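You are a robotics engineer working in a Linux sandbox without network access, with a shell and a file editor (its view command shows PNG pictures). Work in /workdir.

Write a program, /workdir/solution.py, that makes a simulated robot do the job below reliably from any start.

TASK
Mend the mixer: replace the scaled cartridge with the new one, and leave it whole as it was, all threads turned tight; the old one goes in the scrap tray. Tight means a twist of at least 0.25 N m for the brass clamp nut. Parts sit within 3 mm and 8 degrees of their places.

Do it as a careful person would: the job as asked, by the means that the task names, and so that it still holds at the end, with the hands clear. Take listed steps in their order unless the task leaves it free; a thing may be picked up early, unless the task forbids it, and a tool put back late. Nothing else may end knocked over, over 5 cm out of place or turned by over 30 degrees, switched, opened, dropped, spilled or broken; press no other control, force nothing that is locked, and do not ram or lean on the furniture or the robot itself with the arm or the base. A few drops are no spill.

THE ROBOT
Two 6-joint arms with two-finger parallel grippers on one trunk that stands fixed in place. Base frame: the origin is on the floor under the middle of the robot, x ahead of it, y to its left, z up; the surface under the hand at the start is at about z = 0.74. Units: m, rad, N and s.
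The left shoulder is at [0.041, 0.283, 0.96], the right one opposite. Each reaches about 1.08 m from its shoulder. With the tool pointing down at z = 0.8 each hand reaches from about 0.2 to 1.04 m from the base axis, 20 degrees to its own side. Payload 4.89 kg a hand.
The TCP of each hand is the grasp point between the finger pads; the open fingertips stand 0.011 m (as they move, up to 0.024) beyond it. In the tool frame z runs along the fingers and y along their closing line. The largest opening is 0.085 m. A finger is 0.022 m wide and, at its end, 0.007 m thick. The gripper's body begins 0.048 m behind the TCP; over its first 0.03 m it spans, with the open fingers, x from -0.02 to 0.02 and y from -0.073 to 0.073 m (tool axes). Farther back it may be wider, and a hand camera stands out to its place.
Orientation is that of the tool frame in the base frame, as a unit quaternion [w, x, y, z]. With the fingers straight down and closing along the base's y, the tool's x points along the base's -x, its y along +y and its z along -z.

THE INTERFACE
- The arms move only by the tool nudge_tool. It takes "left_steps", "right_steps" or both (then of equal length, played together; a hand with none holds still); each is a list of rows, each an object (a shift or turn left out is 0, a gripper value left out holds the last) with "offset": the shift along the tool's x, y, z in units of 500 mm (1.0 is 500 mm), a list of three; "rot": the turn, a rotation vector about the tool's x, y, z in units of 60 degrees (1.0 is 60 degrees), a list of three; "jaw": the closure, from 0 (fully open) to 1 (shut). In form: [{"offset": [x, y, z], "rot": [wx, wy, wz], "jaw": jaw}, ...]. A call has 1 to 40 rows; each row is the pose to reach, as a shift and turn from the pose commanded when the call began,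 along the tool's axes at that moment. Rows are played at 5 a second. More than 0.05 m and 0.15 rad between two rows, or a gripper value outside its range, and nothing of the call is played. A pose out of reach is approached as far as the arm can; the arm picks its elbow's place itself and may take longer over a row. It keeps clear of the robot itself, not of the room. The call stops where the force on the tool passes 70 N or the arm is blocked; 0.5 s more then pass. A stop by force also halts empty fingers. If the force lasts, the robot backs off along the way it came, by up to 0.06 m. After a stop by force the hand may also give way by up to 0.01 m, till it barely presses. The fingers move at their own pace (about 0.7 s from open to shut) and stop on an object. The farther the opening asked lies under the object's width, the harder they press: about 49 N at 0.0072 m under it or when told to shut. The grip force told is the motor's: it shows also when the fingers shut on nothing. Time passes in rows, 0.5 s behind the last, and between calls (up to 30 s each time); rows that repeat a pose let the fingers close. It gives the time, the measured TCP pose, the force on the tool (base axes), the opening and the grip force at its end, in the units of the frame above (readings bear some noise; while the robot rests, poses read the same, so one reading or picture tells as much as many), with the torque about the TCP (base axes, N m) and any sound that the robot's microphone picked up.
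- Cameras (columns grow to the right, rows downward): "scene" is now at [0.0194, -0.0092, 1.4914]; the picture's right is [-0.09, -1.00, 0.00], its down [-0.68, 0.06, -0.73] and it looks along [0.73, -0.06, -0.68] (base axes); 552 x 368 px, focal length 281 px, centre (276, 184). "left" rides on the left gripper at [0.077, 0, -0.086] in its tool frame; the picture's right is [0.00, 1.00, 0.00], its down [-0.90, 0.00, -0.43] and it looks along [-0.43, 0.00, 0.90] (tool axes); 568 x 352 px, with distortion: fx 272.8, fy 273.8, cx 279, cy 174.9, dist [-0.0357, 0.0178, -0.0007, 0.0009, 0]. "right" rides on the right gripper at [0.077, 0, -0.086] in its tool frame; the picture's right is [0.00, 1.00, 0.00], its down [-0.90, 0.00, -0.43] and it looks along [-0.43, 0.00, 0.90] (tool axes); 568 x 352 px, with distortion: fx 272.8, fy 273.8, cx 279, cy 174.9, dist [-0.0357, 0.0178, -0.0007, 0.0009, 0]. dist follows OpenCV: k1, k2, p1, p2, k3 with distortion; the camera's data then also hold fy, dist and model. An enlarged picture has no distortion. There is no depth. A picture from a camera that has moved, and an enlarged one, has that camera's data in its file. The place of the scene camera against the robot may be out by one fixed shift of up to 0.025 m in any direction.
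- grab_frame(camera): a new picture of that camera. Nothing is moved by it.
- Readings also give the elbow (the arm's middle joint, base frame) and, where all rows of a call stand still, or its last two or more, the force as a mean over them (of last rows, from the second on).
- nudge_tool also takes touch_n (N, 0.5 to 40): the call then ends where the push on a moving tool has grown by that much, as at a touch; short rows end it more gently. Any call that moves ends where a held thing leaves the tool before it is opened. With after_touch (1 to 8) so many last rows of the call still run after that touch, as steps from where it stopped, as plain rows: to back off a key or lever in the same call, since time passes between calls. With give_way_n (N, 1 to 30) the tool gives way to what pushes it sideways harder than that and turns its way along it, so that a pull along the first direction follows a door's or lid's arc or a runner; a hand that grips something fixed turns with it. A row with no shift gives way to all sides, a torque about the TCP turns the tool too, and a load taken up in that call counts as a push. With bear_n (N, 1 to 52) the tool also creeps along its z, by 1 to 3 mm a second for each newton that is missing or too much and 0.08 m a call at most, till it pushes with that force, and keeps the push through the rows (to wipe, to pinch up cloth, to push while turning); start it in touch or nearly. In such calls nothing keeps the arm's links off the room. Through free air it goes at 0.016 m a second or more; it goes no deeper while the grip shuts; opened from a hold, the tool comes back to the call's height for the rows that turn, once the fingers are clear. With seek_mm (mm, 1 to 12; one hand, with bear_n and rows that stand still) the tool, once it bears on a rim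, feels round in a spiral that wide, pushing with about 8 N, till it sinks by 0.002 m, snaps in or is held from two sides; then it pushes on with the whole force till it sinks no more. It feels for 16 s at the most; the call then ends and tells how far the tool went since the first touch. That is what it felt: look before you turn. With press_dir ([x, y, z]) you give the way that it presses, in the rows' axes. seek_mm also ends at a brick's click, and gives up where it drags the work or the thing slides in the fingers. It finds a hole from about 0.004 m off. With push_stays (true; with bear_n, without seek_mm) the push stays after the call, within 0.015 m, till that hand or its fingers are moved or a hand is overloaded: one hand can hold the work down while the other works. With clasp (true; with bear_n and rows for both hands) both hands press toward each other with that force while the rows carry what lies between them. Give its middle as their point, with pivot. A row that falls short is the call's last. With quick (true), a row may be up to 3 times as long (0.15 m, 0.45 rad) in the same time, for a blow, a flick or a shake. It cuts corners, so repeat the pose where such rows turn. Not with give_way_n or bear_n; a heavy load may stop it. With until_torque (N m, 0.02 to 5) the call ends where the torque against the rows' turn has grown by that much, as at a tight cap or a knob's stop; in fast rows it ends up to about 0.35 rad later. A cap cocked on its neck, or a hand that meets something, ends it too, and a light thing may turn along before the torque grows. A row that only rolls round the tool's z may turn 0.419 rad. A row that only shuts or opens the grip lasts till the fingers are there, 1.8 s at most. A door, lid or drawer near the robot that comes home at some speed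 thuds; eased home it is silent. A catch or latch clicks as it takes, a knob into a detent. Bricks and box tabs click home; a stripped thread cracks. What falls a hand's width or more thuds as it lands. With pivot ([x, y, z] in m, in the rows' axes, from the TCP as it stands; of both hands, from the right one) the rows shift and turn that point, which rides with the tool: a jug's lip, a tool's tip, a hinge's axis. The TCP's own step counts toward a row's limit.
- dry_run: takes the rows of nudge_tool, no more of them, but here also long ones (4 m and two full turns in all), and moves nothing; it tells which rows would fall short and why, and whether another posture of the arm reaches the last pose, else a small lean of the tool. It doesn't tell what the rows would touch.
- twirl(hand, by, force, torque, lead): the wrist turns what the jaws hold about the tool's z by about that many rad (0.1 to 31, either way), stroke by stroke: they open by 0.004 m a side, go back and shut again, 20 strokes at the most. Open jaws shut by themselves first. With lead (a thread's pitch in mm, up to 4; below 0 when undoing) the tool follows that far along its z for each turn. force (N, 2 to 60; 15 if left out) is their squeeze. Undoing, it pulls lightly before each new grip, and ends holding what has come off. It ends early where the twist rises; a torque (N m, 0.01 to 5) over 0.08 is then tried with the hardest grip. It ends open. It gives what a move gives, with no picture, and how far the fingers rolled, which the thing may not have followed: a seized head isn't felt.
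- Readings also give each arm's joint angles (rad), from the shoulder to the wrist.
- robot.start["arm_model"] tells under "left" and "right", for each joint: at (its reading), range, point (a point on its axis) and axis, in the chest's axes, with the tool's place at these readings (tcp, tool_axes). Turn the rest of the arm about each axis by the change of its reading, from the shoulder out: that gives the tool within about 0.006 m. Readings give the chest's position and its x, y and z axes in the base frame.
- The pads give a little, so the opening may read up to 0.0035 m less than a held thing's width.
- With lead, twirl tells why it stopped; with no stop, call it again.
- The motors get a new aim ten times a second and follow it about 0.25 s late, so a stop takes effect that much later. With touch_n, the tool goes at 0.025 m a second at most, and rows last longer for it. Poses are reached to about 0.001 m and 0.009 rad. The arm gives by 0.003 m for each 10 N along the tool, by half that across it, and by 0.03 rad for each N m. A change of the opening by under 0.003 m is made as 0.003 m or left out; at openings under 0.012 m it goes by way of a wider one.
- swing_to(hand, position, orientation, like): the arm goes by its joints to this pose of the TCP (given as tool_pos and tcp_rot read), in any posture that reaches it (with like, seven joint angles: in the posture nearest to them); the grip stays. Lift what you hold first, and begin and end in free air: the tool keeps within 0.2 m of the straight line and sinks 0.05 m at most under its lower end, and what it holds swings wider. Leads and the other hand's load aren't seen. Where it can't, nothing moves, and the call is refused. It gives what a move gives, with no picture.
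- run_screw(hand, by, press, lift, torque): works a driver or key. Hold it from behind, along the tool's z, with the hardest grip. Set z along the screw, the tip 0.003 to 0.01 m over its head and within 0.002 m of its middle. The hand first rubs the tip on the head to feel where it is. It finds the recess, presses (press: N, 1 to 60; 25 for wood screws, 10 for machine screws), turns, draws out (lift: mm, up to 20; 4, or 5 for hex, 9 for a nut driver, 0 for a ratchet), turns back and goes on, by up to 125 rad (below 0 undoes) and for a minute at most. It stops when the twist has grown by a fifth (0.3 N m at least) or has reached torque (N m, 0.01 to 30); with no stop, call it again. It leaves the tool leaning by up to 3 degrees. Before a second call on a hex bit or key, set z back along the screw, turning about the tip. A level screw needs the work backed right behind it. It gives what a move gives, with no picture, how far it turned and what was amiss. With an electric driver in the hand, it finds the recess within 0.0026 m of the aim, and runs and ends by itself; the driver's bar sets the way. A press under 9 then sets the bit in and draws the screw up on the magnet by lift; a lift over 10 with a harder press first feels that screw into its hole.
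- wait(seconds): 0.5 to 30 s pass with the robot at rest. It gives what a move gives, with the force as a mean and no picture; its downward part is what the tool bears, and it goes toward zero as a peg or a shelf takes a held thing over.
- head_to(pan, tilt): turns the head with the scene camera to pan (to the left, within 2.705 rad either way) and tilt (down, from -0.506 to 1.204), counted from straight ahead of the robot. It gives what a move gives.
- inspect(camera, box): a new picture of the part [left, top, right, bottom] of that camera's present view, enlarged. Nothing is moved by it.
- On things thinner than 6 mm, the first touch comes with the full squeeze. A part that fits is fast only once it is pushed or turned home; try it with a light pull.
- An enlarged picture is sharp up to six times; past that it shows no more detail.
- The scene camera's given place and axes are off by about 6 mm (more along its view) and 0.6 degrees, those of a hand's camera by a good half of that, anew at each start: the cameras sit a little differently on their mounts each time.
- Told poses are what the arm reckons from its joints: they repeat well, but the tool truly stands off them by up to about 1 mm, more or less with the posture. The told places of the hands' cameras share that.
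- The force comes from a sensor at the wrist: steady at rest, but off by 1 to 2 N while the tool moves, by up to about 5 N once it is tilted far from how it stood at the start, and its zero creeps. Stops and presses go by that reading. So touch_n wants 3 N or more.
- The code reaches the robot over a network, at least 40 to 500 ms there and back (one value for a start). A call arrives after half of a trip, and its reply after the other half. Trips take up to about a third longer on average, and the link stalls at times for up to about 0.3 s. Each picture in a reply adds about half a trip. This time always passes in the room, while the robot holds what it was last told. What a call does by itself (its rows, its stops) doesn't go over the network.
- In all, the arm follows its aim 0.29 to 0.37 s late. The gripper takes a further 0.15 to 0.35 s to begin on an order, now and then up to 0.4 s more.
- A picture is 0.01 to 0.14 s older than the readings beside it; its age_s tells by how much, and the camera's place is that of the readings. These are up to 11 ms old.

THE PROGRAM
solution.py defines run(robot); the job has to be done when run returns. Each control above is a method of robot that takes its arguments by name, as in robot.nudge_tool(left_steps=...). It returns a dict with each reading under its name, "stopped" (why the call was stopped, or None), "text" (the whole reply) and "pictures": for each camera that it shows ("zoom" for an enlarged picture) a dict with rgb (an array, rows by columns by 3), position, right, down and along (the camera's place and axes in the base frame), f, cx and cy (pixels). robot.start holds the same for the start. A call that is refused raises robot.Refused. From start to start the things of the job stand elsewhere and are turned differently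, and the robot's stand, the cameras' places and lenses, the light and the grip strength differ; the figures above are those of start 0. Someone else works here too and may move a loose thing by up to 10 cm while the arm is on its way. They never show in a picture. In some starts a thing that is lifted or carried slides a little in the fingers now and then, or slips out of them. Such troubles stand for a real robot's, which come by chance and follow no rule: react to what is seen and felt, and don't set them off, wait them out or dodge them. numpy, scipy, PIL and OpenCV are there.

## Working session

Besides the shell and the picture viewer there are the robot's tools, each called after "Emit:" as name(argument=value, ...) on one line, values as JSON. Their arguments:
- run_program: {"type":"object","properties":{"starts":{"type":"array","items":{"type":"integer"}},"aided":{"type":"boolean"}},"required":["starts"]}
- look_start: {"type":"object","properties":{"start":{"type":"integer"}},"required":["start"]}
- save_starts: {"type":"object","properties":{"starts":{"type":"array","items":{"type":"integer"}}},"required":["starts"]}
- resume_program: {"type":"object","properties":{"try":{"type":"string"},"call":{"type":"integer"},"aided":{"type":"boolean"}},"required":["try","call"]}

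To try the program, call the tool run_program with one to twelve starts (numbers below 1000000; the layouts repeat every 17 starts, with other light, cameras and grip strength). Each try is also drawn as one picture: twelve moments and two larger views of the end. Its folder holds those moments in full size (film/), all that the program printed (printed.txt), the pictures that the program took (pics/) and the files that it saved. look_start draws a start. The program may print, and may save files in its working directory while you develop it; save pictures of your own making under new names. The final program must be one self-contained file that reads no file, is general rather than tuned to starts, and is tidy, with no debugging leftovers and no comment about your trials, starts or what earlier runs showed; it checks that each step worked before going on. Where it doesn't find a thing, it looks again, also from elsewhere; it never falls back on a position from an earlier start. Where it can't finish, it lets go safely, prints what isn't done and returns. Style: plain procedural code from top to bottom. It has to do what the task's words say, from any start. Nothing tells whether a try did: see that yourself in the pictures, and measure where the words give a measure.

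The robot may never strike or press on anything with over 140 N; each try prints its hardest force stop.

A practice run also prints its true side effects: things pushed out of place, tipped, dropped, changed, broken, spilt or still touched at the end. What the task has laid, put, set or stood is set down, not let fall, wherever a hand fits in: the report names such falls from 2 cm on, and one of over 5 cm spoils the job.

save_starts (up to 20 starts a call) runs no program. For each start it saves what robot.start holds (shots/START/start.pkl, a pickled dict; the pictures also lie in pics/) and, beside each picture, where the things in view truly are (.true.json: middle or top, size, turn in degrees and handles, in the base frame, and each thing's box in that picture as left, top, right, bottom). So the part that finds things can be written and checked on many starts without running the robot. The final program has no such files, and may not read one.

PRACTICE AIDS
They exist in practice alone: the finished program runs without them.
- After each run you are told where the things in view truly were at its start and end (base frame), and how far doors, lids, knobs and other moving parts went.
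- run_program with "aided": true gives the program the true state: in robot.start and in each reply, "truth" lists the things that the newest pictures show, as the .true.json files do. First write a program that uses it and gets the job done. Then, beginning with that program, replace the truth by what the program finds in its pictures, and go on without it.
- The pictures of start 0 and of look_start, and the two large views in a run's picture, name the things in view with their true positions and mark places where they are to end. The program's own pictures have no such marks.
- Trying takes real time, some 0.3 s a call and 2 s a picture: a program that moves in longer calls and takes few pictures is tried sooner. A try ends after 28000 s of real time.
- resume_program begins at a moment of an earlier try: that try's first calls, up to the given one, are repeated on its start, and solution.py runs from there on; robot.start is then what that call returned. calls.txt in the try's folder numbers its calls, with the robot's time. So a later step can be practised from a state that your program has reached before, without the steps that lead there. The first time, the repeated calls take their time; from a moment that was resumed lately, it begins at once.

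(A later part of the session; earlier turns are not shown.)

```bash
cd /workdir && sed -n '20,60p' runs/033_start202/printed.txt | cut -c1-280; cat dev/t_hand.py | head -60
```

```text
     CAL [ 0.0005  0.0011 -0.0024 -0.0018  0.0071  0.0053] [ 0.6498 -0.0903  0.7398] -0.5281270712411927 {'leaflet': array([ 0.9108, -0.0881,  0.8608])} [0.5997 0.1357 0.744 ]
Done: find the mixer
#28 [33] move<travel<try_travel r [ 0.6497 -0.0908  0.9195] y-0.5 t-0.1 F[0.0, -0.6, -0.8] Tz-0.01 w0.0853  
#29 [35] move<travel<try_travel r [ 0.6297 -0.2305  0.9959] y5.0 t-5.8 F[-0.5, 0.2, 0.1] Tz0.0 w0.0853  
#30 [36] move<travel<try_travel r [ 0.6304 -0.2307  0.9947] y5.6 t-5.9 F[-0.3, -0.4, -0.4] Tz0.0 w0.0853  
#32 [37] move<travel<try_travel r [ 0.6787 -0.2414  0.9751] y4.0 t-5.5 F[-0.5, -0.3, -0.2] Tz0.01 w0.0853  
#33 [38] move<travel<try_travel r [ 0.6785 -0.2414  0.9749] y4.0 t-5.6 F[0.3, 0.0, -0.5] Tz0.01 w0.0853  
#35 [40] move<travel<try_travel r [ 0.7321 -0.0737  0.8983] y17.0 t-5.9 F[0.1, -1.4, -0.5] Tz-0.02 w0.0853  
#36 [41] move<travel<try_travel r [ 0.7321 -0.075   0.8985] y16.9 t-5.8 F[-0.3, -0.1, 0.1] Tz0.0 w0.0853  
#38 [42] move<travel<try_travel r [0.7087 0.0012 0.8983] y17.0 t-5.8 F[-0.3, -0.7, -0.4] Tz0.0 w0.0853  
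#39 [43] move<travel<try_travel r [0.7089 0.0014 0.8988] y16.9 t-5.8 F[-0.2, -0.5, -0.7] Tz0.0 w0.0853  
#41 [45] move<travel<try_travel r [ 0.7554 -0.1518  0.8989] y17.0 t-5.8 F[0.5, -0.1, -0.3] Tz-0.01 w0.0853  
#42 [46] move<travel<try_travel r [ 0.7556 -0.1515  0.8977] y17.0 t-5.8 F[0.0, -0.6, -0.1] Tz0.0 w0.0853  
     fit#13 study<search<locate<strip new cartridge n=3 1s s=0.70 p=[ 0.7321 -0.0676  0.7393] c=[ 0.7322 -0.0675  0.7603] yaw=81.1 lean=0.1 TRUE [0.735, -0.067, 0.773] z0=0.74 yaw=174 tilt=0
#44 [49] move<travel<grip_on_mixer r [ 0.6489 -0.0895  0.9405] y-1.0 t0.3 F[0.2, -0.7, -0.1] Tz0.0 w0.0765  
#45 [50] move<travel<grip_on_mixer r [ 0.6507 -0.0903  0.9159] y-0.5 t-0.2 F[0.0, -0.4, -0.1] Tz0.03 w0.0765  
#46 [52] move<reach_round<grip_on_mixer r [ 0.6499 -0.0904  0.8867] y-0.5 t-0.1 F[0.2, 0.3, -0.3] Tz0.02 w0.0765  
#47 [54] close_on<grip_on_mixer<take_off r [ 0.65   -0.0903  0.8867] y-0.5 t0.2 F[0.1, -0.7, 3.2] Tz0.0 w0.0459  
#48 [55] nudge<pull_off<take_off r [ 0.65   -0.0903  0.8867] y-0.5 t0.2 F[0.5, -0.7, -5.4] Tz0.01 w0.0459  
#49 [57] nudge<pull_off<take_off r [ 0.65   -0.0903  0.8867] y-0.5 t0.2 F[-0.1, -0.2, -14.5] Tz0.0 w0.0459  
#50 [58] nudge<pull_off<take_off r [ 0.65   -0.0903  0.8867] y-0.5 t0.2 F[-0.5, 0.1, -23.9] Tz0.01 w0.0459  
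#51 [59] nudge<pull_off<take_off r [ 0.6499 -0.09    0.8982] y-0.5 t0.2 F[-0.1, 0.0, -1.8] Tz0.0 w0.0459  heard: pop
#52 [61] move<take_off<get_hold r [ 0.6497 -0.0898  0.93  ] y-0.5 t0.2 F[0.3, -0.1, -2.0] Tz0.0 w0.0459  
#53 [64] move<travel<set_down r [ 0.6377 -0.3008  0.911 ] y-1.4 t0.3 F[0.0, -0.1, -1.5] Tz-0.01 w0.0459  
#54 [66] move<travel<set_down r [ 0.6374 -0.2993  0.7992] y-1.4 t0.3 F[0.2, -0.4, -0.9] Tz0.02 w0.0459  
     fit#14 measure_grasp<set_down<put_down<put_aside lever n=1 0s s=0.65 p=[ 0.6387 -0.2996  0.7744] c=[ 0.6061 -0.2983  0.7923] yaw=-2.2 lean=0.6 TRUE [0.605, -0.299, 0.794] z0=0.775 yaw=-1 tilt=0
#56 [68] move<feel_down<set_down r [ 0.6376 -0.2994  0.7915] y-1.4 t0.3 F[0.6, -0.2, -1.6] Tz0.01 w0.0439  the force on the tool changed by as much as was asked 
Trying again: something is in the way under the lever
#57 [71] move<back_off r [ 0.6378 -0.3001  0.84  ] y-1.4 t-0.0 F[-0.6, 0.0, -1.8] Tz-0.01 w0.0439  
#58 [73] move<travel<set_down r [ 0.4878 -0.2382  0.8403] y6.4 t-0.2 F[0.6, -0.2, -1.6] Tz0.0 w0.0439  
#59 [74] move<travel<set_down r [ 0.4873 -0.2393  0.7994] y6.4 t-0.3 F[0.0, -0.2, -0.6] Tz0.02 w0.0439  
     fit#15 measure_grasp<set_down<put_down<put_aside lever n=1 0s s=0.64 p=[ 0.4831 -0.2402  0.7478] c=[ 0.4487 -0.2432  0.7615] yaw=5.1 lean=7.5 TRUE [0.448, -0.245, 0.766] z0=0.739 yaw=8 tilt=8
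#61 [76] move<set_down<put_down r [ 0.4997 -0.237   0.8164] y5.3 t-7.8 F[-0.3, -0.1, -1.5] Tz-0.01 w0.0439  
#62 [79] move<feel_down<set_down r [ 0.5005 -0.237   0.787 ] y5.4 t-7.7 F[0.1, -0.2, 0.4] Tz0.01 w0.0439  the force on the tool changed by as much as was asked 
#63 [81] let_go<set_down<put_down r [ 0.5004 -0.237   0.787 ] y5.4 t-7.7 F[0.0, -0.3, 0.4] Tz0.0 w0.0663  
#64 [83] move<set_down<put_down r [ 0.5083 -0.2365  0.8468] y5.4 t-7.7 F[-0.1, -0.3, 0.0] Tz0.0 w0.0663  
     fit#16 confirm<set_down<put_down<put_aside lever n=1 0s s=0.56 p=[ 0.489  -0.2383  0.7388] c=[ 0.4564 -0.2423  0.7563] yaw=7.0 lean=1.2 TRUE [0.457, -0.242, 0.759] z0=0.74 yaw=7 tilt=0
     fit#16 confirm<set_down<put_down<put_aside lever n=1 0s s=0.56 p=[ 0.4885 -0.2381  0.74  ] c=[ 0.4562 -0.2421  0.7581] yaw=7.0 lean=0.0 TRUE [0.457, -0.242, 0.759] z0=0.74 yaw=7 tilt=0
Done: take off the lever
#66 [85] move<travel<grip_on_mixer r [ 0.6497 -0.0894  0.9187] y-0.7 t-0.1 F[0.2, 0.1, -0.8] Tz0.0 w0.0853  
#67 [86] move<travel<grip_on_mixer r [ 0.6502 -0.0904  0.8768] y-0.7 t-0.0 F[0.2, 0.3, 0.3] Tz0.01 w0.0853  
from ev import *
import time
GRIP = {LEVER: 0.0235, DOME: 0.027, NUT: 0.023, NEW: 0.043, OLD: 0.044}
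ims=[];tags=[]
for run in cal0.RUNS:
  for d in cases(run):
    name=d['name']
    if d['tag'].split()[0] in ('held','carried','lifted','over') and name in d['T'] and d['hand']=='right':
        v=view_of(d); tool=d['tool']; t0=time.time()
        nom=tool@frame([0,0,GRIP[name]],0,np.pi)
        H=[twisted(nom,tool[:3,3],np.r_[0,0,0,tool[:3,1]*t])@frame([0,0,0],s) for t in (0,-.15,.15) for s in ((0,-.15,.15) if name in (NEW,LEVER) else (0,))]
        sl=sorted((slide(v,name,h,0.006) for h in H),key=lambda x:-x[0])[:3]
        s,T=max((refine(v,name,p,np.array([.003,.001,.003,.01,.08,.1]),tool[:3,:3]) for _,p in sl),key=lambda x:x[0])
        Tt,o=d['T'][name]; rel=np.linalg.inv(nom)@T
        print(run[4:],d['tag'][:16].ljust(16),'%.2f'%s,'rel',rel[:3,3]*1e3,'lean %.1f true %.1f'%(np.degrees(lean_of(T)),o['tilt']),'err',(middle(name,T)-middle(name,Tt))*1e3,'yaw err %.1f'%np.degrees(wrap(yaw_of(T)-yaw_of(Tt))) if name in (NEW,LEVER) else '','%.2fs'%(time.time()-t0))
```

```bash
cd /workdir && sed -n 1,330p solution.py
```

```text
"""Replace the scaled cartridge of a mixer tap.

The right hand strips the mixer (lever, dome, nut) and builds it up again; the left hand
carries the old cartridge to the scrap tray.  Things are found by fitting their outlines
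to the pictures of the hand cameras.  Poses are 4 x 4 matrices in the base frame.  A part's
frame has its origin in the middle of its underside, z up its axis, and its key or handle
toward -x.
"""
import itertools
import re

import cv2
import numpy as np
from scipy.optimize import least_squares
from scipy.spatial.transform import Rotation

TABLE = 0.74
UP = np.array([0.0, 0.0, 1.0])
SHOULDER = {"left": np.array([0.06, 0.42, 0.96]), "right": np.array([0.06, -0.42, 0.96])}
LEVER, DOME, NUT, NEW, OLD = "lever", "dome cover", "clamp nut", "new cartridge", "old cartridge"

# Shapes in mm: a turned profile (radius, height) and bars (x0, x1, half width, z0, z1, rise at x0).
CARTRIDGE = ([(0, 0), (17.1, 0), (17.1, 35), (11, 35), (11, 42), (0, 42)],
             [(-4.4, 4.4, 4.4, 42, 65.5, 0), (-20.8, -17, 3.5, 3.5, 14.8, 0)])
SHAPES = {
    LEVER: ([(0, 0), (23, 0), (23, 22.9), (17.7, 28.3), (0, 28.3)], [(-88, -20, 8, 17, 25.3, 10.3)]),
    DOME: ([(26.6, 0), (28.6, 0), (28.6, 35.8), (24.7, 42), (13.4, 42), (13.4, 39.3), (26.6, 35)], []),
    NUT: ([(22.2, 0), (24.4, 0), (24.4, 32), (12.3, 32), (12.3, 28), (22.2, 28)], []),
    NEW: CARTRIDGE,
    OLD: CARTRIDGE,
}
DOTS = np.array([[0, 0.006, 0.0282], [0, -0.006, 0.0282]])

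# Width between the fingers, height of the grip over the underside, and height of the underside on the mixer.
WIDTH = {LEVER: 0.046, DOME: 0.058, NUT: 0.051, NEW: 0.035, OLD: 0.035}
GRIP = {LEVER: 0.0235, DOME: 0.027, NUT: 0.024, NEW: 0.044, OLD: 0.045}
SEAT = {LEVER: 0.123, DOME: 0.080, NUT: 0.085, NEW: 0.078, OLD: 0.078}
# Height at which a part's underside begins to meet the mixer, and how far above its seat it may first bear.
ENTRY = {LEVER: 0.144, DOME: 0.118, NUT: 0.114, NEW: 0.094}
PLAY = {LEVER: 0.008, DOME: 0.008, NUT: 0.013, NEW: 0.0145}
# Shifts and turns with which a part is offered to its seat, one after the other.
DITHER = [(0, 0, 0), (0, 0, 0), (0.001, 0, 0.04), (-0.001, 0, -0.04), (0, 0.001, -0.04), (0, -0.001, 0.04)]
HOVER = 0.182       # height of the hand over the mixer's foot where a held part clears the stem
PITCH = 0.002       # of the nut's thread
STROKE = 4.2        # turn of the wrist for each grip on the nut
TWIST = 0.5         # twist that the nut is turned to, N m
TIGHT = 0.35        # least twist that counts as tight
OPEN = 0.085        # widest opening of the fingers
EMPTY = 0.004       # opening below which they hold nothing
SEEN = 0.36         # least score of an outline that counts as seen
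FAIR = 0.41         # least score for a part that is searched for
CLEAR = 0.5         # score that leaves no doubt

world = {}          # the robot, its last reading, and all that has been found out


class Setback(Exception):
    """A step went wrong in a way that another attempt may mend."""


class GiveUp(Exception):
    """The job can't be finished."""


# ---------------------------------------------------------------- geometry

def wrap(angle):
    return (angle + np.pi) % (2 * np.pi) - np.pi


def direction(yaw):
    return np.array([np.cos(yaw), np.sin(yaw), 0.0])


def frame(position, yaw=0.0, pitch=0.0, spin=0.0):
    pose = np.eye(4)
    pose[:3, :3] = Rotation.from_euler("ZYZ", [yaw, pitch, spin]).as_matrix()
    pose[:3, 3] = position
    return pose


def carry_over(pose, points):
    return np.asarray(points) @ pose[:3, :3].T + pose[:3, 3]


def shifted(pose, offset):
    return frame(offset) @ pose


def twisted(pose, point, twist):
    """The pose shifted by twist[:3] and turned by the rotation vector twist[3:] about a point."""
    motion = np.eye(4)
    motion[:3, :3] = Rotation.from_rotvec(twist[3:]).as_matrix()
    motion[:3, 3] = point - motion[:3, :3] @ point + twist[:3]
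    return motion @ pose


def yaw_of(pose):
    return np.arctan2(-pose[0, 1], pose[1, 1])


def lean_of(pose):
    return np.arccos(np.clip(pose[2, 2], -1, 1))


def apart(a, b):
    return np.hypot(a[0] - b[0], a[1] - b[1])


# ---------------------------------------------------------------- part models

def build_model(profile, bars):
    """Edge points with tangents, straight walls and a solid cross-section of a part."""
    profile, bars = np.array(profile) / 1000, np.array(bars).reshape(-1, 6) / 1000
    points, tangents = [], []
    for radius, z in profile[profile[:, 0] > 0]:
        a = np.linspace(0, 2 * np.pi, int(radius * 2500), endpoint=False)
        points.append(np.c_[radius * np.cos(a), radius * np.sin(a), z + 0 * a])
        tangents.append(np.c_[-np.sin(a), np.cos(a), 0 * a])
    for x0, x1, half, z0, z1, rise in bars:
        corners = np.array([[x, y, z + rise * (x == x0)] for x in (x0, x1) for y in (-half, half) for z in (z0, z1)])
        for i, j in [(i, i | bit) for i in range(8) for bit in (1, 2, 4) if not i & bit]:
            edge = corners[j] - corners[i]
            count = max(2, int(np.linalg.norm(edge) ** 0.5 * 55))
            points.append(corners[i] + np.outer((np.arange(count) + 0.5) / count, edge))
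            tangents.append(np.tile(edge / np.linalg.norm(edge), (count, 1)))
    section = np.zeros((500, 500), np.uint8)
    both_sides = np.r_[profile, profile * [-1, 1]].reshape(2, -1, 2)
    for side in both_sides:
        cv2.fillPoly(section, [np.round(side * 5000 + [250, 20]).astype(np.int32)], 1)
    radius = profile[:, 0].max()
    wall = profile[profile[:, 0] == radius, 1]
    return dict(points=np.vstack(points), tangents=np.vstack(tangents), bars=bars, radius=radius,
                wall=np.arange(wall.min() + 0.001, wall.max(), 0.0025), height=profile[:, 1].max(),
                section=cv2.erode(section, np.ones((5, 5), np.uint8)) > 0)


MODELS = {name: build_model(*shape) for name, shape in SHAPES.items()}


def middle(name, pose):
    return carry_over(pose, UP * MODELS[name]["wall"].mean())


def outline(name, pose, eye):
    """The edge points of a part that are seen from the eye, and their tangents."""
    model = MODELS[name]
    eye = carry_over(np.linalg.inv(pose), eye)
    points, tangents = model["points"], model["tangents"]
    if np.hypot(*eye[:2]) > model["radius"]:
        spread = np.arccos(model["radius"] / np.hypot(*eye[:2]))
        for angle in np.arctan2(eye[1], eye[0]) + np.array([spread, -spread]):
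            points = np.r_[points, direction(angle) * model["radius"] + np.outer(model["wall"], UP)]
            tangents = np.r_[tangents, np.tile(UP, (len(model["wall"]), 1))]
    rays = (eye - points) / np.linalg.norm(eye - points, axis=1, keepdims=True)
    x, y, z = (points[:, None] + rays[:, None] * np.geomspace(0.001, 0.07, 36)[:, None]).T
    hidden = model["section"][np.clip(z * 5000 + 20.5, 0, 499).astype(int),
                              np.clip(np.hypot(x, y) * 5000 + 250.5, 0, 499).astype(int)]
    for x0, x1, half, z0, z1, rise in model["bars"]:
        level = z - rise * (x1 - x) / (x1 - x0)
        hidden |= np.minimum.reduce([x - x0, x1 - x, half - abs(y), level - z0, z1 - level]) > 0.0002
    seen = ~hidden.any(0)
    return carry_over(pose, points[seen]), tangents[seen] @ pose[:3, :3].T


# ---------------------------------------------------------------- pictures

def project(view, points):
    local = (np.asarray(points) - view["pose"][:3, 3]) @ view["pose"][:3, :3]
    return view["centre"] + view["f"] * local[..., :2] / np.maximum(local[..., 2:], 0.005)


def unproject(view, pixels, z):
    """Where the rays through these pixels meet the level z."""
    flat = (np.asarray(pixels, float) - view["centre"]) / view["f"]
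    rays = np.concatenate([flat, np.ones_like(flat[..., :1])], -1) @ view["pose"][:3, :3].T
    return view["pose"][:3, 3] + rays * (z - view["pose"][2, 3]) / np.minimum(rays[..., 2:], -0.02)


def sample(image, pixels):
    """Bilinear samples of an image; zero outside it."""
    grid = np.asarray(pixels, np.float32).reshape(len(pixels), -1, 2)
    return cv2.remap(image, grid, None, cv2.INTER_LINEAR).reshape(np.shape(pixels)[:-1] + image.shape[2:])


def camera_of(picture, correction):
    pose = np.eye(4)
    pose[:3, :3] = Rotation.from_matrix(np.c_[picture["right"], picture["down"], picture["along"]]).as_matrix()
    pose[:3, 3] = picture["position"]
    return dict(pose=pose @ twisted(np.eye(4), np.zeros(3), correction), f=picture["f"],
                centre=np.array([picture["cx"], picture["cy"]]))


def make_view(picture, grey, correction, tool, gap):
    """A picture with its camera, colours against the table's grey, edges, and what the fingers leave free."""
    view = camera_of(picture, correction)
    colour = np.log(cv2.GaussianBlur(picture["rgb"] * np.float32(1) / np.float32(grey), (0, 0), 1.0) + 0.1)
    view["red"], view["blue"] = colour[..., 0] - colour[..., 1], colour[..., 2] - colour[..., 0]
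    view["light"] = colour.mean(2)
    gx, gy = cv2.Sobel(colour, -1, 1, 0, scale=0.125), cv2.Sobel(colour, -1, 0, 1, scale=0.125)
    power = (gx ** 2 + gy ** 2).sum(2)
    view["edges"] = np.dstack([(gx ** 2 - gy ** 2).sum(2), (2 * gx * gy).sum(2)])
    view["floor"] = 10 * np.percentile(power, 30) + 1e-4
    view["ridges"] = view["edges"] / (power + view["floor"])[..., None]
    view["free"] = np.ones(power.shape, np.float32)
    for side in (-1, 1):
        for half, outer, near, far in ((0.012, 0.009, -0.03, 0.023), (0.02, 0.04, -0.085, -0.017)):
            box = [[x, side * (gap / 2 + y), z] for x in (-half, half) for y in (-0.0005, outer) for z in (near, far)]
            cv2.fillConvexPoly(view["free"], cv2.convexHull(project(view, carry_over(tool, box)).astype(np.int32)), 0)
    return view


def image_outline(view, name, pose):
    """The part's outline in the picture: its points, pixels, normals, and the share not hidden or cut off."""
    points, tangents = outline(name, pose, view["pose"][:3, 3])
    cell = 0.002 * view["f"] / np.linalg.norm(pose[:3, 3] - view["pose"][:3, 3])
    spaced = np.unique(np.round(project(view, points) / cell) @ [1, 4096], return_index=True)[1]
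    points, tangents = points[spaced], tangents[spaced]
    pixels = project(view, points)
    along = project(view, points + tangents * 1e-4) - pixels
    normals = along[:, ::-1] * [1, -1] / (np.linalg.norm(along, axis=1, keepdims=True) + 1e-9)
    free = sample(view["free"], pixels) > 0.99
    return points[free], pixels[free], normals[free], free.mean()


def agreement(edges, pixels, normals):
    """How strongly edges run across the normals at these pixels (points by places by 2)."""
    doubled = np.c_[normals[:, 0] ** 2 - normals[:, 1] ** 2, 2 * normals[:, 0] * normals[:, 1]]
    return np.einsum("ijk,ik->ij", sample(edges, pixels), doubled)


def slide(views, name, pose, reach):
    """Slide the outline over the pictures; gives the best score and the pose shifted level to that place."""
    centre, first = middle(name, pose), views[0]
    span = reach * first["f"] / np.linalg.norm(centre - first["pose"][:3, 3])
    steps = np.linspace(-span, span, 2 * int(min(span / 2, 14)) + 3)
    places = unproject(first, project(first, centre) + np.dstack(np.meshgrid(steps, steps)).reshape(-1, 2), centre[2])
    scores = np.zeros(len(places))
    for view in views:
        _, pixels, normals, share = image_outline(view, name, pose)
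        if share > 0.3:
            shifts = project(view, places) - project(view, centre)
            scores += agreement(view["ridges"], pixels[::2, None] + shifts, normals[::2]).mean(0) / len(views)
    return scores.max(), shifted(pose, (places[scores.argmax()] - centre) * scores.any())


def nearest_edges(view, pixels, normals, reach):
    """For each outline pixel: how far along its normal an edge lies, and how far that edge can be trusted."""
    steps = np.arange(-reach - 1, reach + 1.1, 0.5)
    power = agreement(view["edges"], pixels[:, None] + normals[:, None] * steps[:, None], normals)
    strength = np.sqrt(np.maximum(power, 0) / view["floor"])
    peaks = (strength[:, 2:-2] >= np.maximum(strength[:, :-4], strength[:, 4:])) * strength[:, 2:-2]
    best = (np.sqrt(peaks) * np.exp(-0.7 * (steps[2:-2] / reach) ** 2)).argmax(1)
    rows = np.arange(len(best))
    before, top, after = (strength[rows, best + k] for k in (0, 2, 4))
    miss = steps[best + 2] + np.clip((after - before) / (4 * top - 2 * before - 2 * after + 1e-6), -1, 1)
    return miss, peaks[rows, best] ** 2 / (peaks[rows, best] ** 2 + 2)


def refine(views, name, pose, freedom, axes):
    """Draw the outline onto the nearest edges; freedom is how far it may shift and turn along the axes."""
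    start, pivot, twist = pose, middle(name, pose), np.zeros(6)
    basis = np.kron(np.eye(2), axes) * freedom
    for reach in (8, 6, 5, 4, 3, 3, 2, 2):
        terms, score = [], 0.0
        for view in views:
            points, pixels, normals, share = image_outline(view, name, pose)
            if share > 0.3:
                miss, trust = nearest_edges(view, pixels, normals, reach)
                motions = [basis[:3, k] + np.cross(basis[3:, k], points - pivot) for k in range(6)]
                slopes = [((project(view, points + m * 1e-3) - pixels) * normals).sum(1) * 1e3 for m in motions]
                terms.append([miss, trust, *slopes])
                score += np.mean(trust * np.exp(-0.5 * (miss / 1.2) ** 2)) * min(share / 0.6, 1) / len(views)
        if not terms:
            break
        miss, trust, *slopes = np.hstack(terms)
        slopes, step = np.transpose(slopes), np.zeros(6)
        for scale in (reach, reach / 2, reach / 3):
            weight = 0.3 * trust / (1 + ((miss - slopes @ step) / scale) ** 2) ** 2
            step = np.linalg.solve(slopes.T * weight @ slopes + np.eye(6), slopes.T @ (weight * miss) - twist)
        twist += step
        pose = twisted(start, pivot, basis @ twist)
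    return score, pose


def fit(views, name, guesses, reach, freedom, axes=np.eye(3), tries=3):
    """The best score and pose of a part in one or more views, starting from several guesses."""
    ranked = sorted((slide(views, name, guess, reach) for guess in guesses), key=lambda found: -found[0])
    return max((refine(views, name, pose, freedom, axes) for _, pose in ranked[:tries]), key=lambda found: found[0])


def blobs(mask, least):
    """The patches of a mask that have at least this many pixels, each as an array of its pixels."""
    count, labels, stats, _ = cv2.connectedComponentsWithStats(mask.astype(np.uint8))
    return [np.argwhere(labels == k)[:, ::-1] for k in range(1, count) if stats[k, 4] >= least]


def find_dots(view, z):
    """Pixels of each red and blue pair that has the size of the lever's two dots, if it lies at height z."""
    spots = []
    for channel in (view["red"], view["blue"]):
        spots.append([])
        for blob in blobs(channel > 0.3, 5):
            strength = channel[blob[:, 1], blob[:, 0]]
            weight = np.clip(strength / strength.max() * 4 - 1.5, 0, 1)
            place = weight @ blob / weight.sum()
            corner, *sides = unproject(view, place + [[0, 0], [1, 0], [0, 1]], z)
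            area = weight.sum() * np.linalg.norm(np.cross(*(sides - corner)))
            if 8e-6 < area < 6e-5:
                spots[-1].append((place, corner))
    return [np.array([red, blue]) for red, p in spots[0] for blue, q in spots[1] if 0.0085 < apart(p, q) < 0.016]


# ---------------------------------------------------------------- reach and room

def hand_frame(position, yaw, tilt=0.0):
    """Fingers down and the camera behind them as seen along yaw; tilt swings the fingertips forward."""
    return frame(position, yaw, np.pi - tilt)


def tilt_of(tool):
    return np.arctan2(tool[:3, 2] @ direction(yaw_of(tool)), -tool[2, 2])


def backed(tool, distance):
    return shifted(tool, -distance * tool[:3, 2])


def heading(hand, tool):
    """The direction of the arm's plane; the wrist rolls almost half a turn either way from it."""
```

```bash
cd /workdir && cat runs/032_start202/pics/176_zoom.json; echo; cat runs/032_start202/pics/000_left.json; echo; grep -n "^def look(" -A28 solution.py; grep -n "^def close_on" -A28 solution.py; md5sum solution.py
```

```text
{"position": [0.5066, 0.1688, 0.8843], "right": [0.2433, 0.97, -0.0036], "down": [0.7155, -0.1769, 0.6758], "along": [0.6548, -0.167, -0.7371], "f": 459.2, "cx": 281.0, "cy": 128.8, "age_s": 0.025}
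{"position": [0.4692, 0.1249, 1.2321], "right": [0.0002, 1.0, -0.002], "down": [0.9032, 0.0007, 0.4292], "along": [0.4292, -0.0019, -0.9032], "f": 272.8, "cx": 279.0, "cy": 174.9, "fy": 273.8, "dist": [-0.0357, 0.0178, -0.0007, 0.0009, 0], "model": "radial", "age_s": 0.049}
624:def look(hand, point=None, half=0.05):
625-    """A picture from a hand's camera: the whole view, or enlarged around a point."""
626-    camera = world["cameras"][hand]
627-    tool = tool_pose(hand)
628-    size = camera["size"]
629-    box = np.r_[0, 0, size]
630-    if point is not None:
631-        lens = dict(camera["lens"], pose=tool @ camera["mount"])
632-        depth = (point - lens["pose"][:3, 3]) @ lens["pose"][:3, 2]
633-        extent = size * np.clip(half * lens["f"] / max(depth, 0.02) / size[1], 1 / 12, 1 / 2)
634-        centre = np.clip(project(lens, point), extent, size - extent)
635-        box = np.r_[centre - extent, centre + extent]
636-    picture = world["robot"].inspect(camera=hand, box=np.round(box).astype(int).tolist())["pictures"]["zoom"]
637-    return dict(make_view(picture, camera["grey"], camera["correction"], tool, opening(hand)), picture=picture)
638-
639-
640-def aim(hand, point, distance, tilt, yaw=None):
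641-    """A tool pose from which the camera sees the point, this far away, clear of the fingers."""
642-    if yaw is None:
643-        yaw = heading(hand, hand_frame(point, 0))
644-    tool = hand_frame(np.zeros(3), yaw, tilt)
645-    return shifted(tool, point - carry_over(tool @ world["cameras"][hand]["mount"], np.array([0, -0.08, 1]) * distance))
646-
647-
648-def on_mixer(height, turn=0.0):
649-    return world["mixer"] @ frame(UP * height, turn)
650-
651-
652-def note_mixer(lever):
551:def close_on(hand, name, pose, any_width=False):
552-    """Grip a part that has this pose; check its width, and that nothing fixed pulls the hand aside."""
553-    before, tool = opening(hand), tool_pose(hand)
554-    play(hand, [np.eye(4)], 0.0)
555-    pulled = np.hypot(*world["reading"][hand + "_contact_force"][:2]) > 18
556-    if pulled or opening(hand) < EMPTY or abs(opening(hand) - WIDTH[name]) > 0.0045 and not any_width:
557-        play(hand, [np.eye(4)], before)
558-        if pulled:
559-            world["dead_ends"].append((hand, tool))
560-        forget(name)
561-        raise Setback(f"the fingers missed the {name}")
562-    grasp = np.linalg.inv(tool_pose(hand)) @ pose
563-    world["load"] = name, grasp if any_width else shifted(grasp, [0, -middle(name, grasp)[1], 0])
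564-    world["grip_tilt"] = tilt_of(tool_pose(hand))
565-    del world["places"][name]
566-
567-
568-def let_go(hand, wider=0.02):
569-    name, grasp = world["load"]
570-    world["load"], world["places"][name] = None, tool_pose(hand) @ grasp
571-    play(hand, [np.eye(4)], max(WIDTH[name], opening(hand)) + wider)
572-
573-
574-def held_pose(hand):
575-    return tool_pose(hand) @ world["load"][1]
576-
577-
578-def tool_for(pose, grasp, extra_tilt=0.0):
579-    """The tool pose that puts a held part at this pose."""
de4f4843f8ae2311fa7e30f19b145f28  solution.py
```

Emit:
run_program(starts=[213,214,215,216,217,218,219,220,221,222,223,224])

```text
start 213: the program ran to its end; ended at 552 s after 317 calls; force stops 0; side effects: none; picture: runs/034_start213/film.png
truly, at the start (base frame, m): new cartridge middle [0.715, -0.151, 0.773], turned 72.0 degrees; dome cover middle [0.75, 0.01, 0.841], turned -90.0 degrees; tap lever middle [0.718, 0.01, 0.881], turned -90.0 degrees; scrap tray top [0.627, 0.197, 0.744], turned -124.0 degrees
truly, at the end (base frame, m): new cartridge middle [0.749, 0.01, 0.851], turned -89.0 degrees; dome cover middle [0.75, 0.01, 0.841], turned -89.0 degrees; tap lever middle [0.718, 0.01, 0.881], turned -90.0 degrees; scaled cartridge middle [0.63, 0.198, 0.777], turned -78.0 degrees; scrap tray top [0.627, 0.197, 0.744], turned -124.0 degrees; scrap tray middle [0.627, 0.197, 0.751], turned -124.0 degrees
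Done: find the mixer
Done: take off the lever
Done: take off the dome cover
Done: undo the clamp nut
Done: put the old cartridge in the scrap tray
Done: fit the new cartridge
Done: tighten the clamp nut
Done: fit the dome cover
Done: fit the lever

start 214: the program ran to its end; ended at 651 s after 388 calls; force stops 0; side effects: none; picture: runs/034_start214/film.png
truly, at the start (base frame, m): new cartridge middle [0.817, -0.264, 0.773], turned -15.0 degrees; dome cover middle [0.8, -0.04, 0.841], turned -90.0 degrees; tap lever middle [0.768, -0.04, 0.881], turned -90.0 degrees; scrap tray top [0.702, 0.153, 0.744], turned -84.0 degrees
truly, at the end (base frame, m): new cartridge middle [0.799, -0.04, 0.851], turned -90.0 degrees; dome cover middle [0.8, -0.04, 0.841], turned -94.0 degrees; tap lever middle [0.768, -0.04, 0.881], turned -90.0 degrees; scaled cartridge middle [0.693, 0.152, 0.777], turned -75.0 degrees; scrap tray top [0.702, 0.153, 0.744], turned -84.0 degrees; scrap tray middle [0.702, 0.153, 0.751], turned -84.0 degrees
Done: find the mixer
Done: take off the lever
Done: take off the dome cover
Trying again: the clamp nut slipped out of the fingers
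Done: undo the clamp nut
Done: put the old cartridge in the scrap tray
Trying again: the new cartridge sat badly in the fingers
Done: fit the new cartridge
Done: tighten the clamp nut
Done: fit the dome cover
Trying again: the lever slipped out of the fingers
Done: fit the lever

start 215: the program ran to its end; ended at 591 s after 315 calls; force stops 0; side effects: none; picture: runs/034_start215/film.png
truly, at the start (base frame, m): new cartridge middle [0.696, -0.276, 0.773], turned -131.0 degrees; dome cover middle [0.75, -0.09, 0.841], turned -90.0 degrees; tap lever middle [0.718, -0.09, 0.881], turned -90.0 degrees; scrap tray top [0.72, 0.217, 0.744], turned -87.0 degrees
truly, at the end (base frame, m): new cartridge middle [0.749, -0.09, 0.851], turned -91.0 degrees; dome cover middle [0.75, -0.09, 0.841], turned -90.0 degrees; tap lever middle [0.718, -0.09, 0.881], turned -91.0 degrees; scaled cartridge middle [0.71, 0.214, 0.777], turned -69.0 degrees; scrap tray top [0.72, 0.217, 0.744], turned -87.0 degrees; scrap tray middle [0.72, 0.217, 0.751], turned -87.0 degrees
Done: find the mixer
Done: take off the lever
Done: take off the dome cover
Done: undo the clamp nut
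Done: put the old cartridge in the scrap tray
Done: fit the new cartridge
Done: tighten the clamp nut
Done: fit the dome cover
Done: fit the lever

start 216: the program ran to its end; ended at 508 s after 308 calls; force stops 0; side effects: none; picture: runs/034_start216/film.png
truly, at the start (base frame, m): new cartridge middle [0.739, -0.169, 0.773], turned -18.0 degrees; dome cover middle [0.75, 0.01, 0.841], turned -90.0 degrees; tap lever middle [0.718, 0.01, 0.881], turned -90.0 degrees; scrap tray top [0.741, 0.262, 0.744], turned -66.0 degrees
truly, at the end (base frame, m): new cartridge middle [0.748, 0.01, 0.851], turned -91.0 degrees; dome cover middle [0.75, 0.01, 0.841], turned -89.0 degrees; tap lever middle [0.718, 0.01, 0.881], turned -90.0 degrees; scaled cartridge middle [0.737, 0.257, 0.777], turned -71.0 degrees; scrap tray top [0.741, 0.262, 0.744], turned -66.0 degrees; scrap tray middle [0.741, 0.262, 0.751], turned -66.0 degrees
Done: find the mixer
Done: take off the lever
Done: take off the dome cover
Done: undo the clamp nut
Done: put the old cartridge in the scrap tray
Done: fit the new cartridge
Done: tighten the clamp nut
Done: fit the dome cover
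Done: fit the lever

start 217: the program ran to its end; ended at 515 s after 337 calls; force stops 0; side effects: none; picture: runs/034_start217/film.png
truly, at the start (base frame, m): new cartridge middle [0.985, -0.091, 0.773], turned 158.0 degrees; dome cover middle [0.85, -0.09, 0.841], turned -90.0 degrees; tap lever middle [0.818, -0.09, 0.881], turned -90.0 degrees; scrap tray top [0.879, 0.154, 0.744], turned -124.0 degrees
truly, at the end (base frame, m): new cartridge middle [0.848, -0.09, 0.851], turned -91.0 degrees; dome cover middle [0.85, -0.09, 0.841], turned -85.0 degrees; tap lever middle [0.818, -0.09, 0.881], turned -90.0 degrees; scaled cartridge middle [0.878, 0.155, 0.777], turned -74.0 degrees; scrap tray top [0.879, 0.154, 0.744], turned -124.0 degrees
Done: find the mixer
Done: take off the lever
Done: take off the dome cover
Done: undo the clamp nut
Done: put the old cartridge in the scrap tray
Done: fit the new cartridge
Done: tighten the clamp nut
Done: fit the dome cover
Done: fit the lever

start 218: the program ran to its end; ended at 769 s after 408 calls; force stops 0; side effects: none; picture: runs/034_start218/film.png
truly, at the start (base frame, m): new cartridge middle [0.809, -0.215, 0.773], turned 140.0 degrees; dome cover middle [0.8, -0.04, 0.841], turned -90.0 degrees; tap lever middle [0.768, -0.04, 0.881], turned -90.0 degrees; scrap tray top [0.894, 0.251, 0.744], turned -86.0 degrees
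truly, at the end (base frame, m): new cartridge middle [0.799, -0.04, 0.851], turned -91.0 degrees; dome cover middle [0.8, -0.04, 0.841], turned -90.0 degrees; tap lever middle [0.768, -0.04, 0.881], turned -90.0 degrees; scaled cartridge middle [0.917, 0.249, 0.777], turned -46.0 degrees; scrap tray top [0.904, 0.264, 0.744], turned -86.0 degrees
Done: find the mixer
Trying again: the lever slipped out of the fingers
Done: take off the lever
Done: take off the dome cover
Done: undo the clamp nut
Done: put the old cartridge in the scrap tray
Done: fit the new cartridge
Done: tighten the clamp nut
Done: fit the dome cover
Trying again: the lever sat badly in the fingers
Trying again: the lever slipped out of the fingers
Done: fit the lever

start 219: the program ran to its end; ended at 548 s after 318 calls; force stops 0; side effects: none; picture: runs/034_start219/film.png
truly, at the start (base frame, m): new cartridge middle [0.735, -0.067, 0.773], turned 84.0 degrees; dome cover middle [0.65, -0.09, 0.841], turned -90.0 degrees; tap lever middle [0.618, -0.09, 0.881], turned -90.0 degrees; scrap tray top [0.607, 0.146, 0.744], turned -79.0 degrees; scrap tray middle [0.607, 0.146, 0.751], turned -79.0 degrees
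truly, at the end (base frame, m): new cartridge middle [0.649, -0.09, 0.851], turned -90.0 degrees; dome cover middle [0.65, -0.09, 0.841], turned -83.0 degrees; tap lever middle [0.618, -0.09, 0.881], turned -90.0 degrees; scaled cartridge middle [0.606, 0.143, 0.777], turned -73.0 degrees; scrap tray top [0.607, 0.146, 0.744], turned -79.0 degrees; scrap tray middle [0.607, 0.146, 0.751], turned -79.0 degrees
Done: find the mixer
Done: take off the lever
Done: take off the dome cover
Done: undo the clamp nut
Done: put the old cartridge in the scrap tray
Trying again: the new cartridge's key isn't in the notch
Done: fit the new cartridge
Done: tighten the clamp nut
Done: fit the dome cover
Done: fit the lever

start 220: the program ran to its end; ended at 597 s after 311 calls; force stops 0; side effects: none; picture: runs/034_start220/film.png
truly, at the start (base frame, m): new cartridge middle [0.845, -0.176, 0.773], turned -133.0 degrees; dome cover middle [0.8, -0.04, 0.841], turned -90.0 degrees; tap lever middle [0.768, -0.04, 0.881], turned -90.0 degrees; scrap tray top [0.781, 0.227, 0.744], turned -109.0 degrees; scrap tray middle [0.781, 0.227, 0.751], turned -109.0 degrees
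truly, at the end (base frame, m): new cartridge middle [0.798, -0.04, 0.851], turned -90.0 degrees; dome cover middle [0.8, -0.04, 0.841], turned -96.0 degrees; tap lever middle [0.768, -0.04, 0.881], turned -90.0 degrees; scaled cartridge middle [0.78, 0.226, 0.777], turned -72.0 degrees; scrap tray top [0.781, 0.227, 0.744], turned -109.0 degrees
Done: find the mixer
Done: take off the lever
Done: take off the dome cover
Done: undo the clamp nut
Done: put the old cartridge in the scrap tray
Done: fit the new cartridge
Done: tighten the clamp nut
Done: fit the dome cover
Done: fit the lever

start 221: the program ran to its end; ended at 550 s after 337 calls; force stops 0; side effects: none; picture: runs/034_start221/film.png
truly, at the start (base frame, m): new cartridge middle [0.657, -0.191, 0.773], turned 171.0 degrees; dome cover middle [0.8, -0.09, 0.841], turned -90.0 degrees; tap lever middle [0.768, -0.09, 0.881], turned -90.0 degrees; scrap tray top [0.792, 0.143, 0.744], turned -101.0 degrees
truly, at the end (base frame, m): new cartridge middle [0.799, -0.09, 0.851], turned -91.0 degrees; dome cover middle [0.8, -0.09, 0.841], turned -90.0 degrees; tap lever middle [0.768, -0.09, 0.881], turned -91.0 degrees; scaled cartridge middle [0.791, 0.138, 0.777], turned -75.0 degrees; scrap tray top [0.792, 0.143, 0.744], turned -101.0 degrees
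Done: find the mixer
Done: take off the lever
Done: take off the dome cover
Done: undo the clamp nut
Done: put the old cartridge in the scrap tray
Done: fit the new cartridge
Done: tighten the clamp nut
Done: fit the dome cover
Done: fit the lever

start 222: the program ran to its end; ended at 488 s after 302 calls; force stops 0; side effects: none; picture: runs/034_start222/film.png
truly, at the start (base frame, m): new cartridge middle [0.765, -0.23, 0.773], turned 76.0 degrees; dome cover middle [0.7, -0.04, 0.841], turned -90.0 degrees; tap lever middle [0.668, -0.04, 0.881], turned -90.0 degrees; scrap tray top [0.76, 0.235, 0.744], turned -73.0 degrees; scrap tray middle [0.76, 0.235, 0.751], turned -73.0 degrees
truly, at the end (base frame, m): new cartridge middle [0.699, -0.04, 0.851], turned -91.0 degrees; dome cover middle [0.7, -0.04, 0.841], turned -89.0 degrees; tap lever middle [0.668, -0.04, 0.881], turned -91.0 degrees; scaled cartridge middle [0.753, 0.23, 0.777], turned -69.0 degrees; scrap tray top [0.76, 0.235, 0.744], turned -73.0 degrees; scrap tray middle [0.76, 0.235, 0.751], turned -73.0 degrees
Done: find the mixer
Done: take off the lever
Done: take off the dome cover
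Done: undo the clamp nut
Done: put the old cartridge in the scrap tray
Done: fit the new cartridge
Done: tighten the clamp nut
Done: fit the dome cover
Done: fit the lever

start 223: the program ran to its end; ended at 530 s after 334 calls; force stops 0; side effects: none; picture: runs/034_start223/film.png
truly, at the start (base frame, m): new cartridge middle [0.872, 0.048, 0.773], turned 46.0 degrees; dome cover middle [0.75, 0.01, 0.841], turned -90.0 degrees; tap lever middle [0.718, 0.01, 0.881], turned -90.0 degrees; scrap tray top [0.642, 0.274, 0.744], turned -129.0 degrees; scrap tray middle [0.642, 0.274, 0.751], turned -129.0 degrees
truly, at the end (base frame, m): new cartridge middle [0.749, 0.01, 0.851], turned -90.0 degrees; dome cover middle [0.75, 0.01, 0.841], turned -90.0 degrees; tap lever middle [0.718, 0.01, 0.881], turned -90.0 degrees; scaled cartridge middle [0.639, 0.27, 0.777], turned -71.0 degrees; scrap tray top [0.642, 0.274, 0.744], turned -129.0 degrees; scrap tray middle [0.642, 0.274, 0.751], turned -129.0 degrees
Done: find the mixer
Done: take off the lever
Done: take off the dome cover
Done: undo the clamp nut
Done: put the old cartridge in the scrap tray
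Done: fit the new cartridge
Done: tighten the clamp nut
Done: fit the dome cover
Done: fit the lever

start 224: the program ran to its end; ended at 541 s after 313 calls; force stops 0; side effects: none; picture: runs/034_start224/film.png
truly, at the start (base frame, m): new cartridge middle [0.689, -0.229, 0.773], turned -163.0 degrees; dome cover middle [0.75, -0.09, 0.841], turned -90.0 degrees; tap lever middle [0.718, -0.09, 0.881], turned -90.0 degrees; scrap tray top [0.673, 0.105, 0.744], turned -113.0 degrees; scrap tray middle [0.673, 0.105, 0.751], turned -113.0 degrees
truly, at the end (base frame, m): new cartridge middle [0.748, -0.09, 0.851], turned -91.0 degrees; dome cover middle [0.75, -0.09, 0.841], turned -90.0 degrees; tap lever middle [0.718, -0.09, 0.881], turned -91.0 degrees; scaled cartridge middle [0.67, 0.103, 0.777], turned -79.0 degrees; scrap tray top [0.673, 0.105, 0.744], turned -113.0 degrees
Done: find the mixer
Done: take off the lever
Done: take off the dome cover
Done: undo the clamp nut
Done: put the old cartridge in the scrap tray
Done: fit the new cartridge
Done: tighten the clamp nut
Done: fit the dome cover
Done: fit the lever
```

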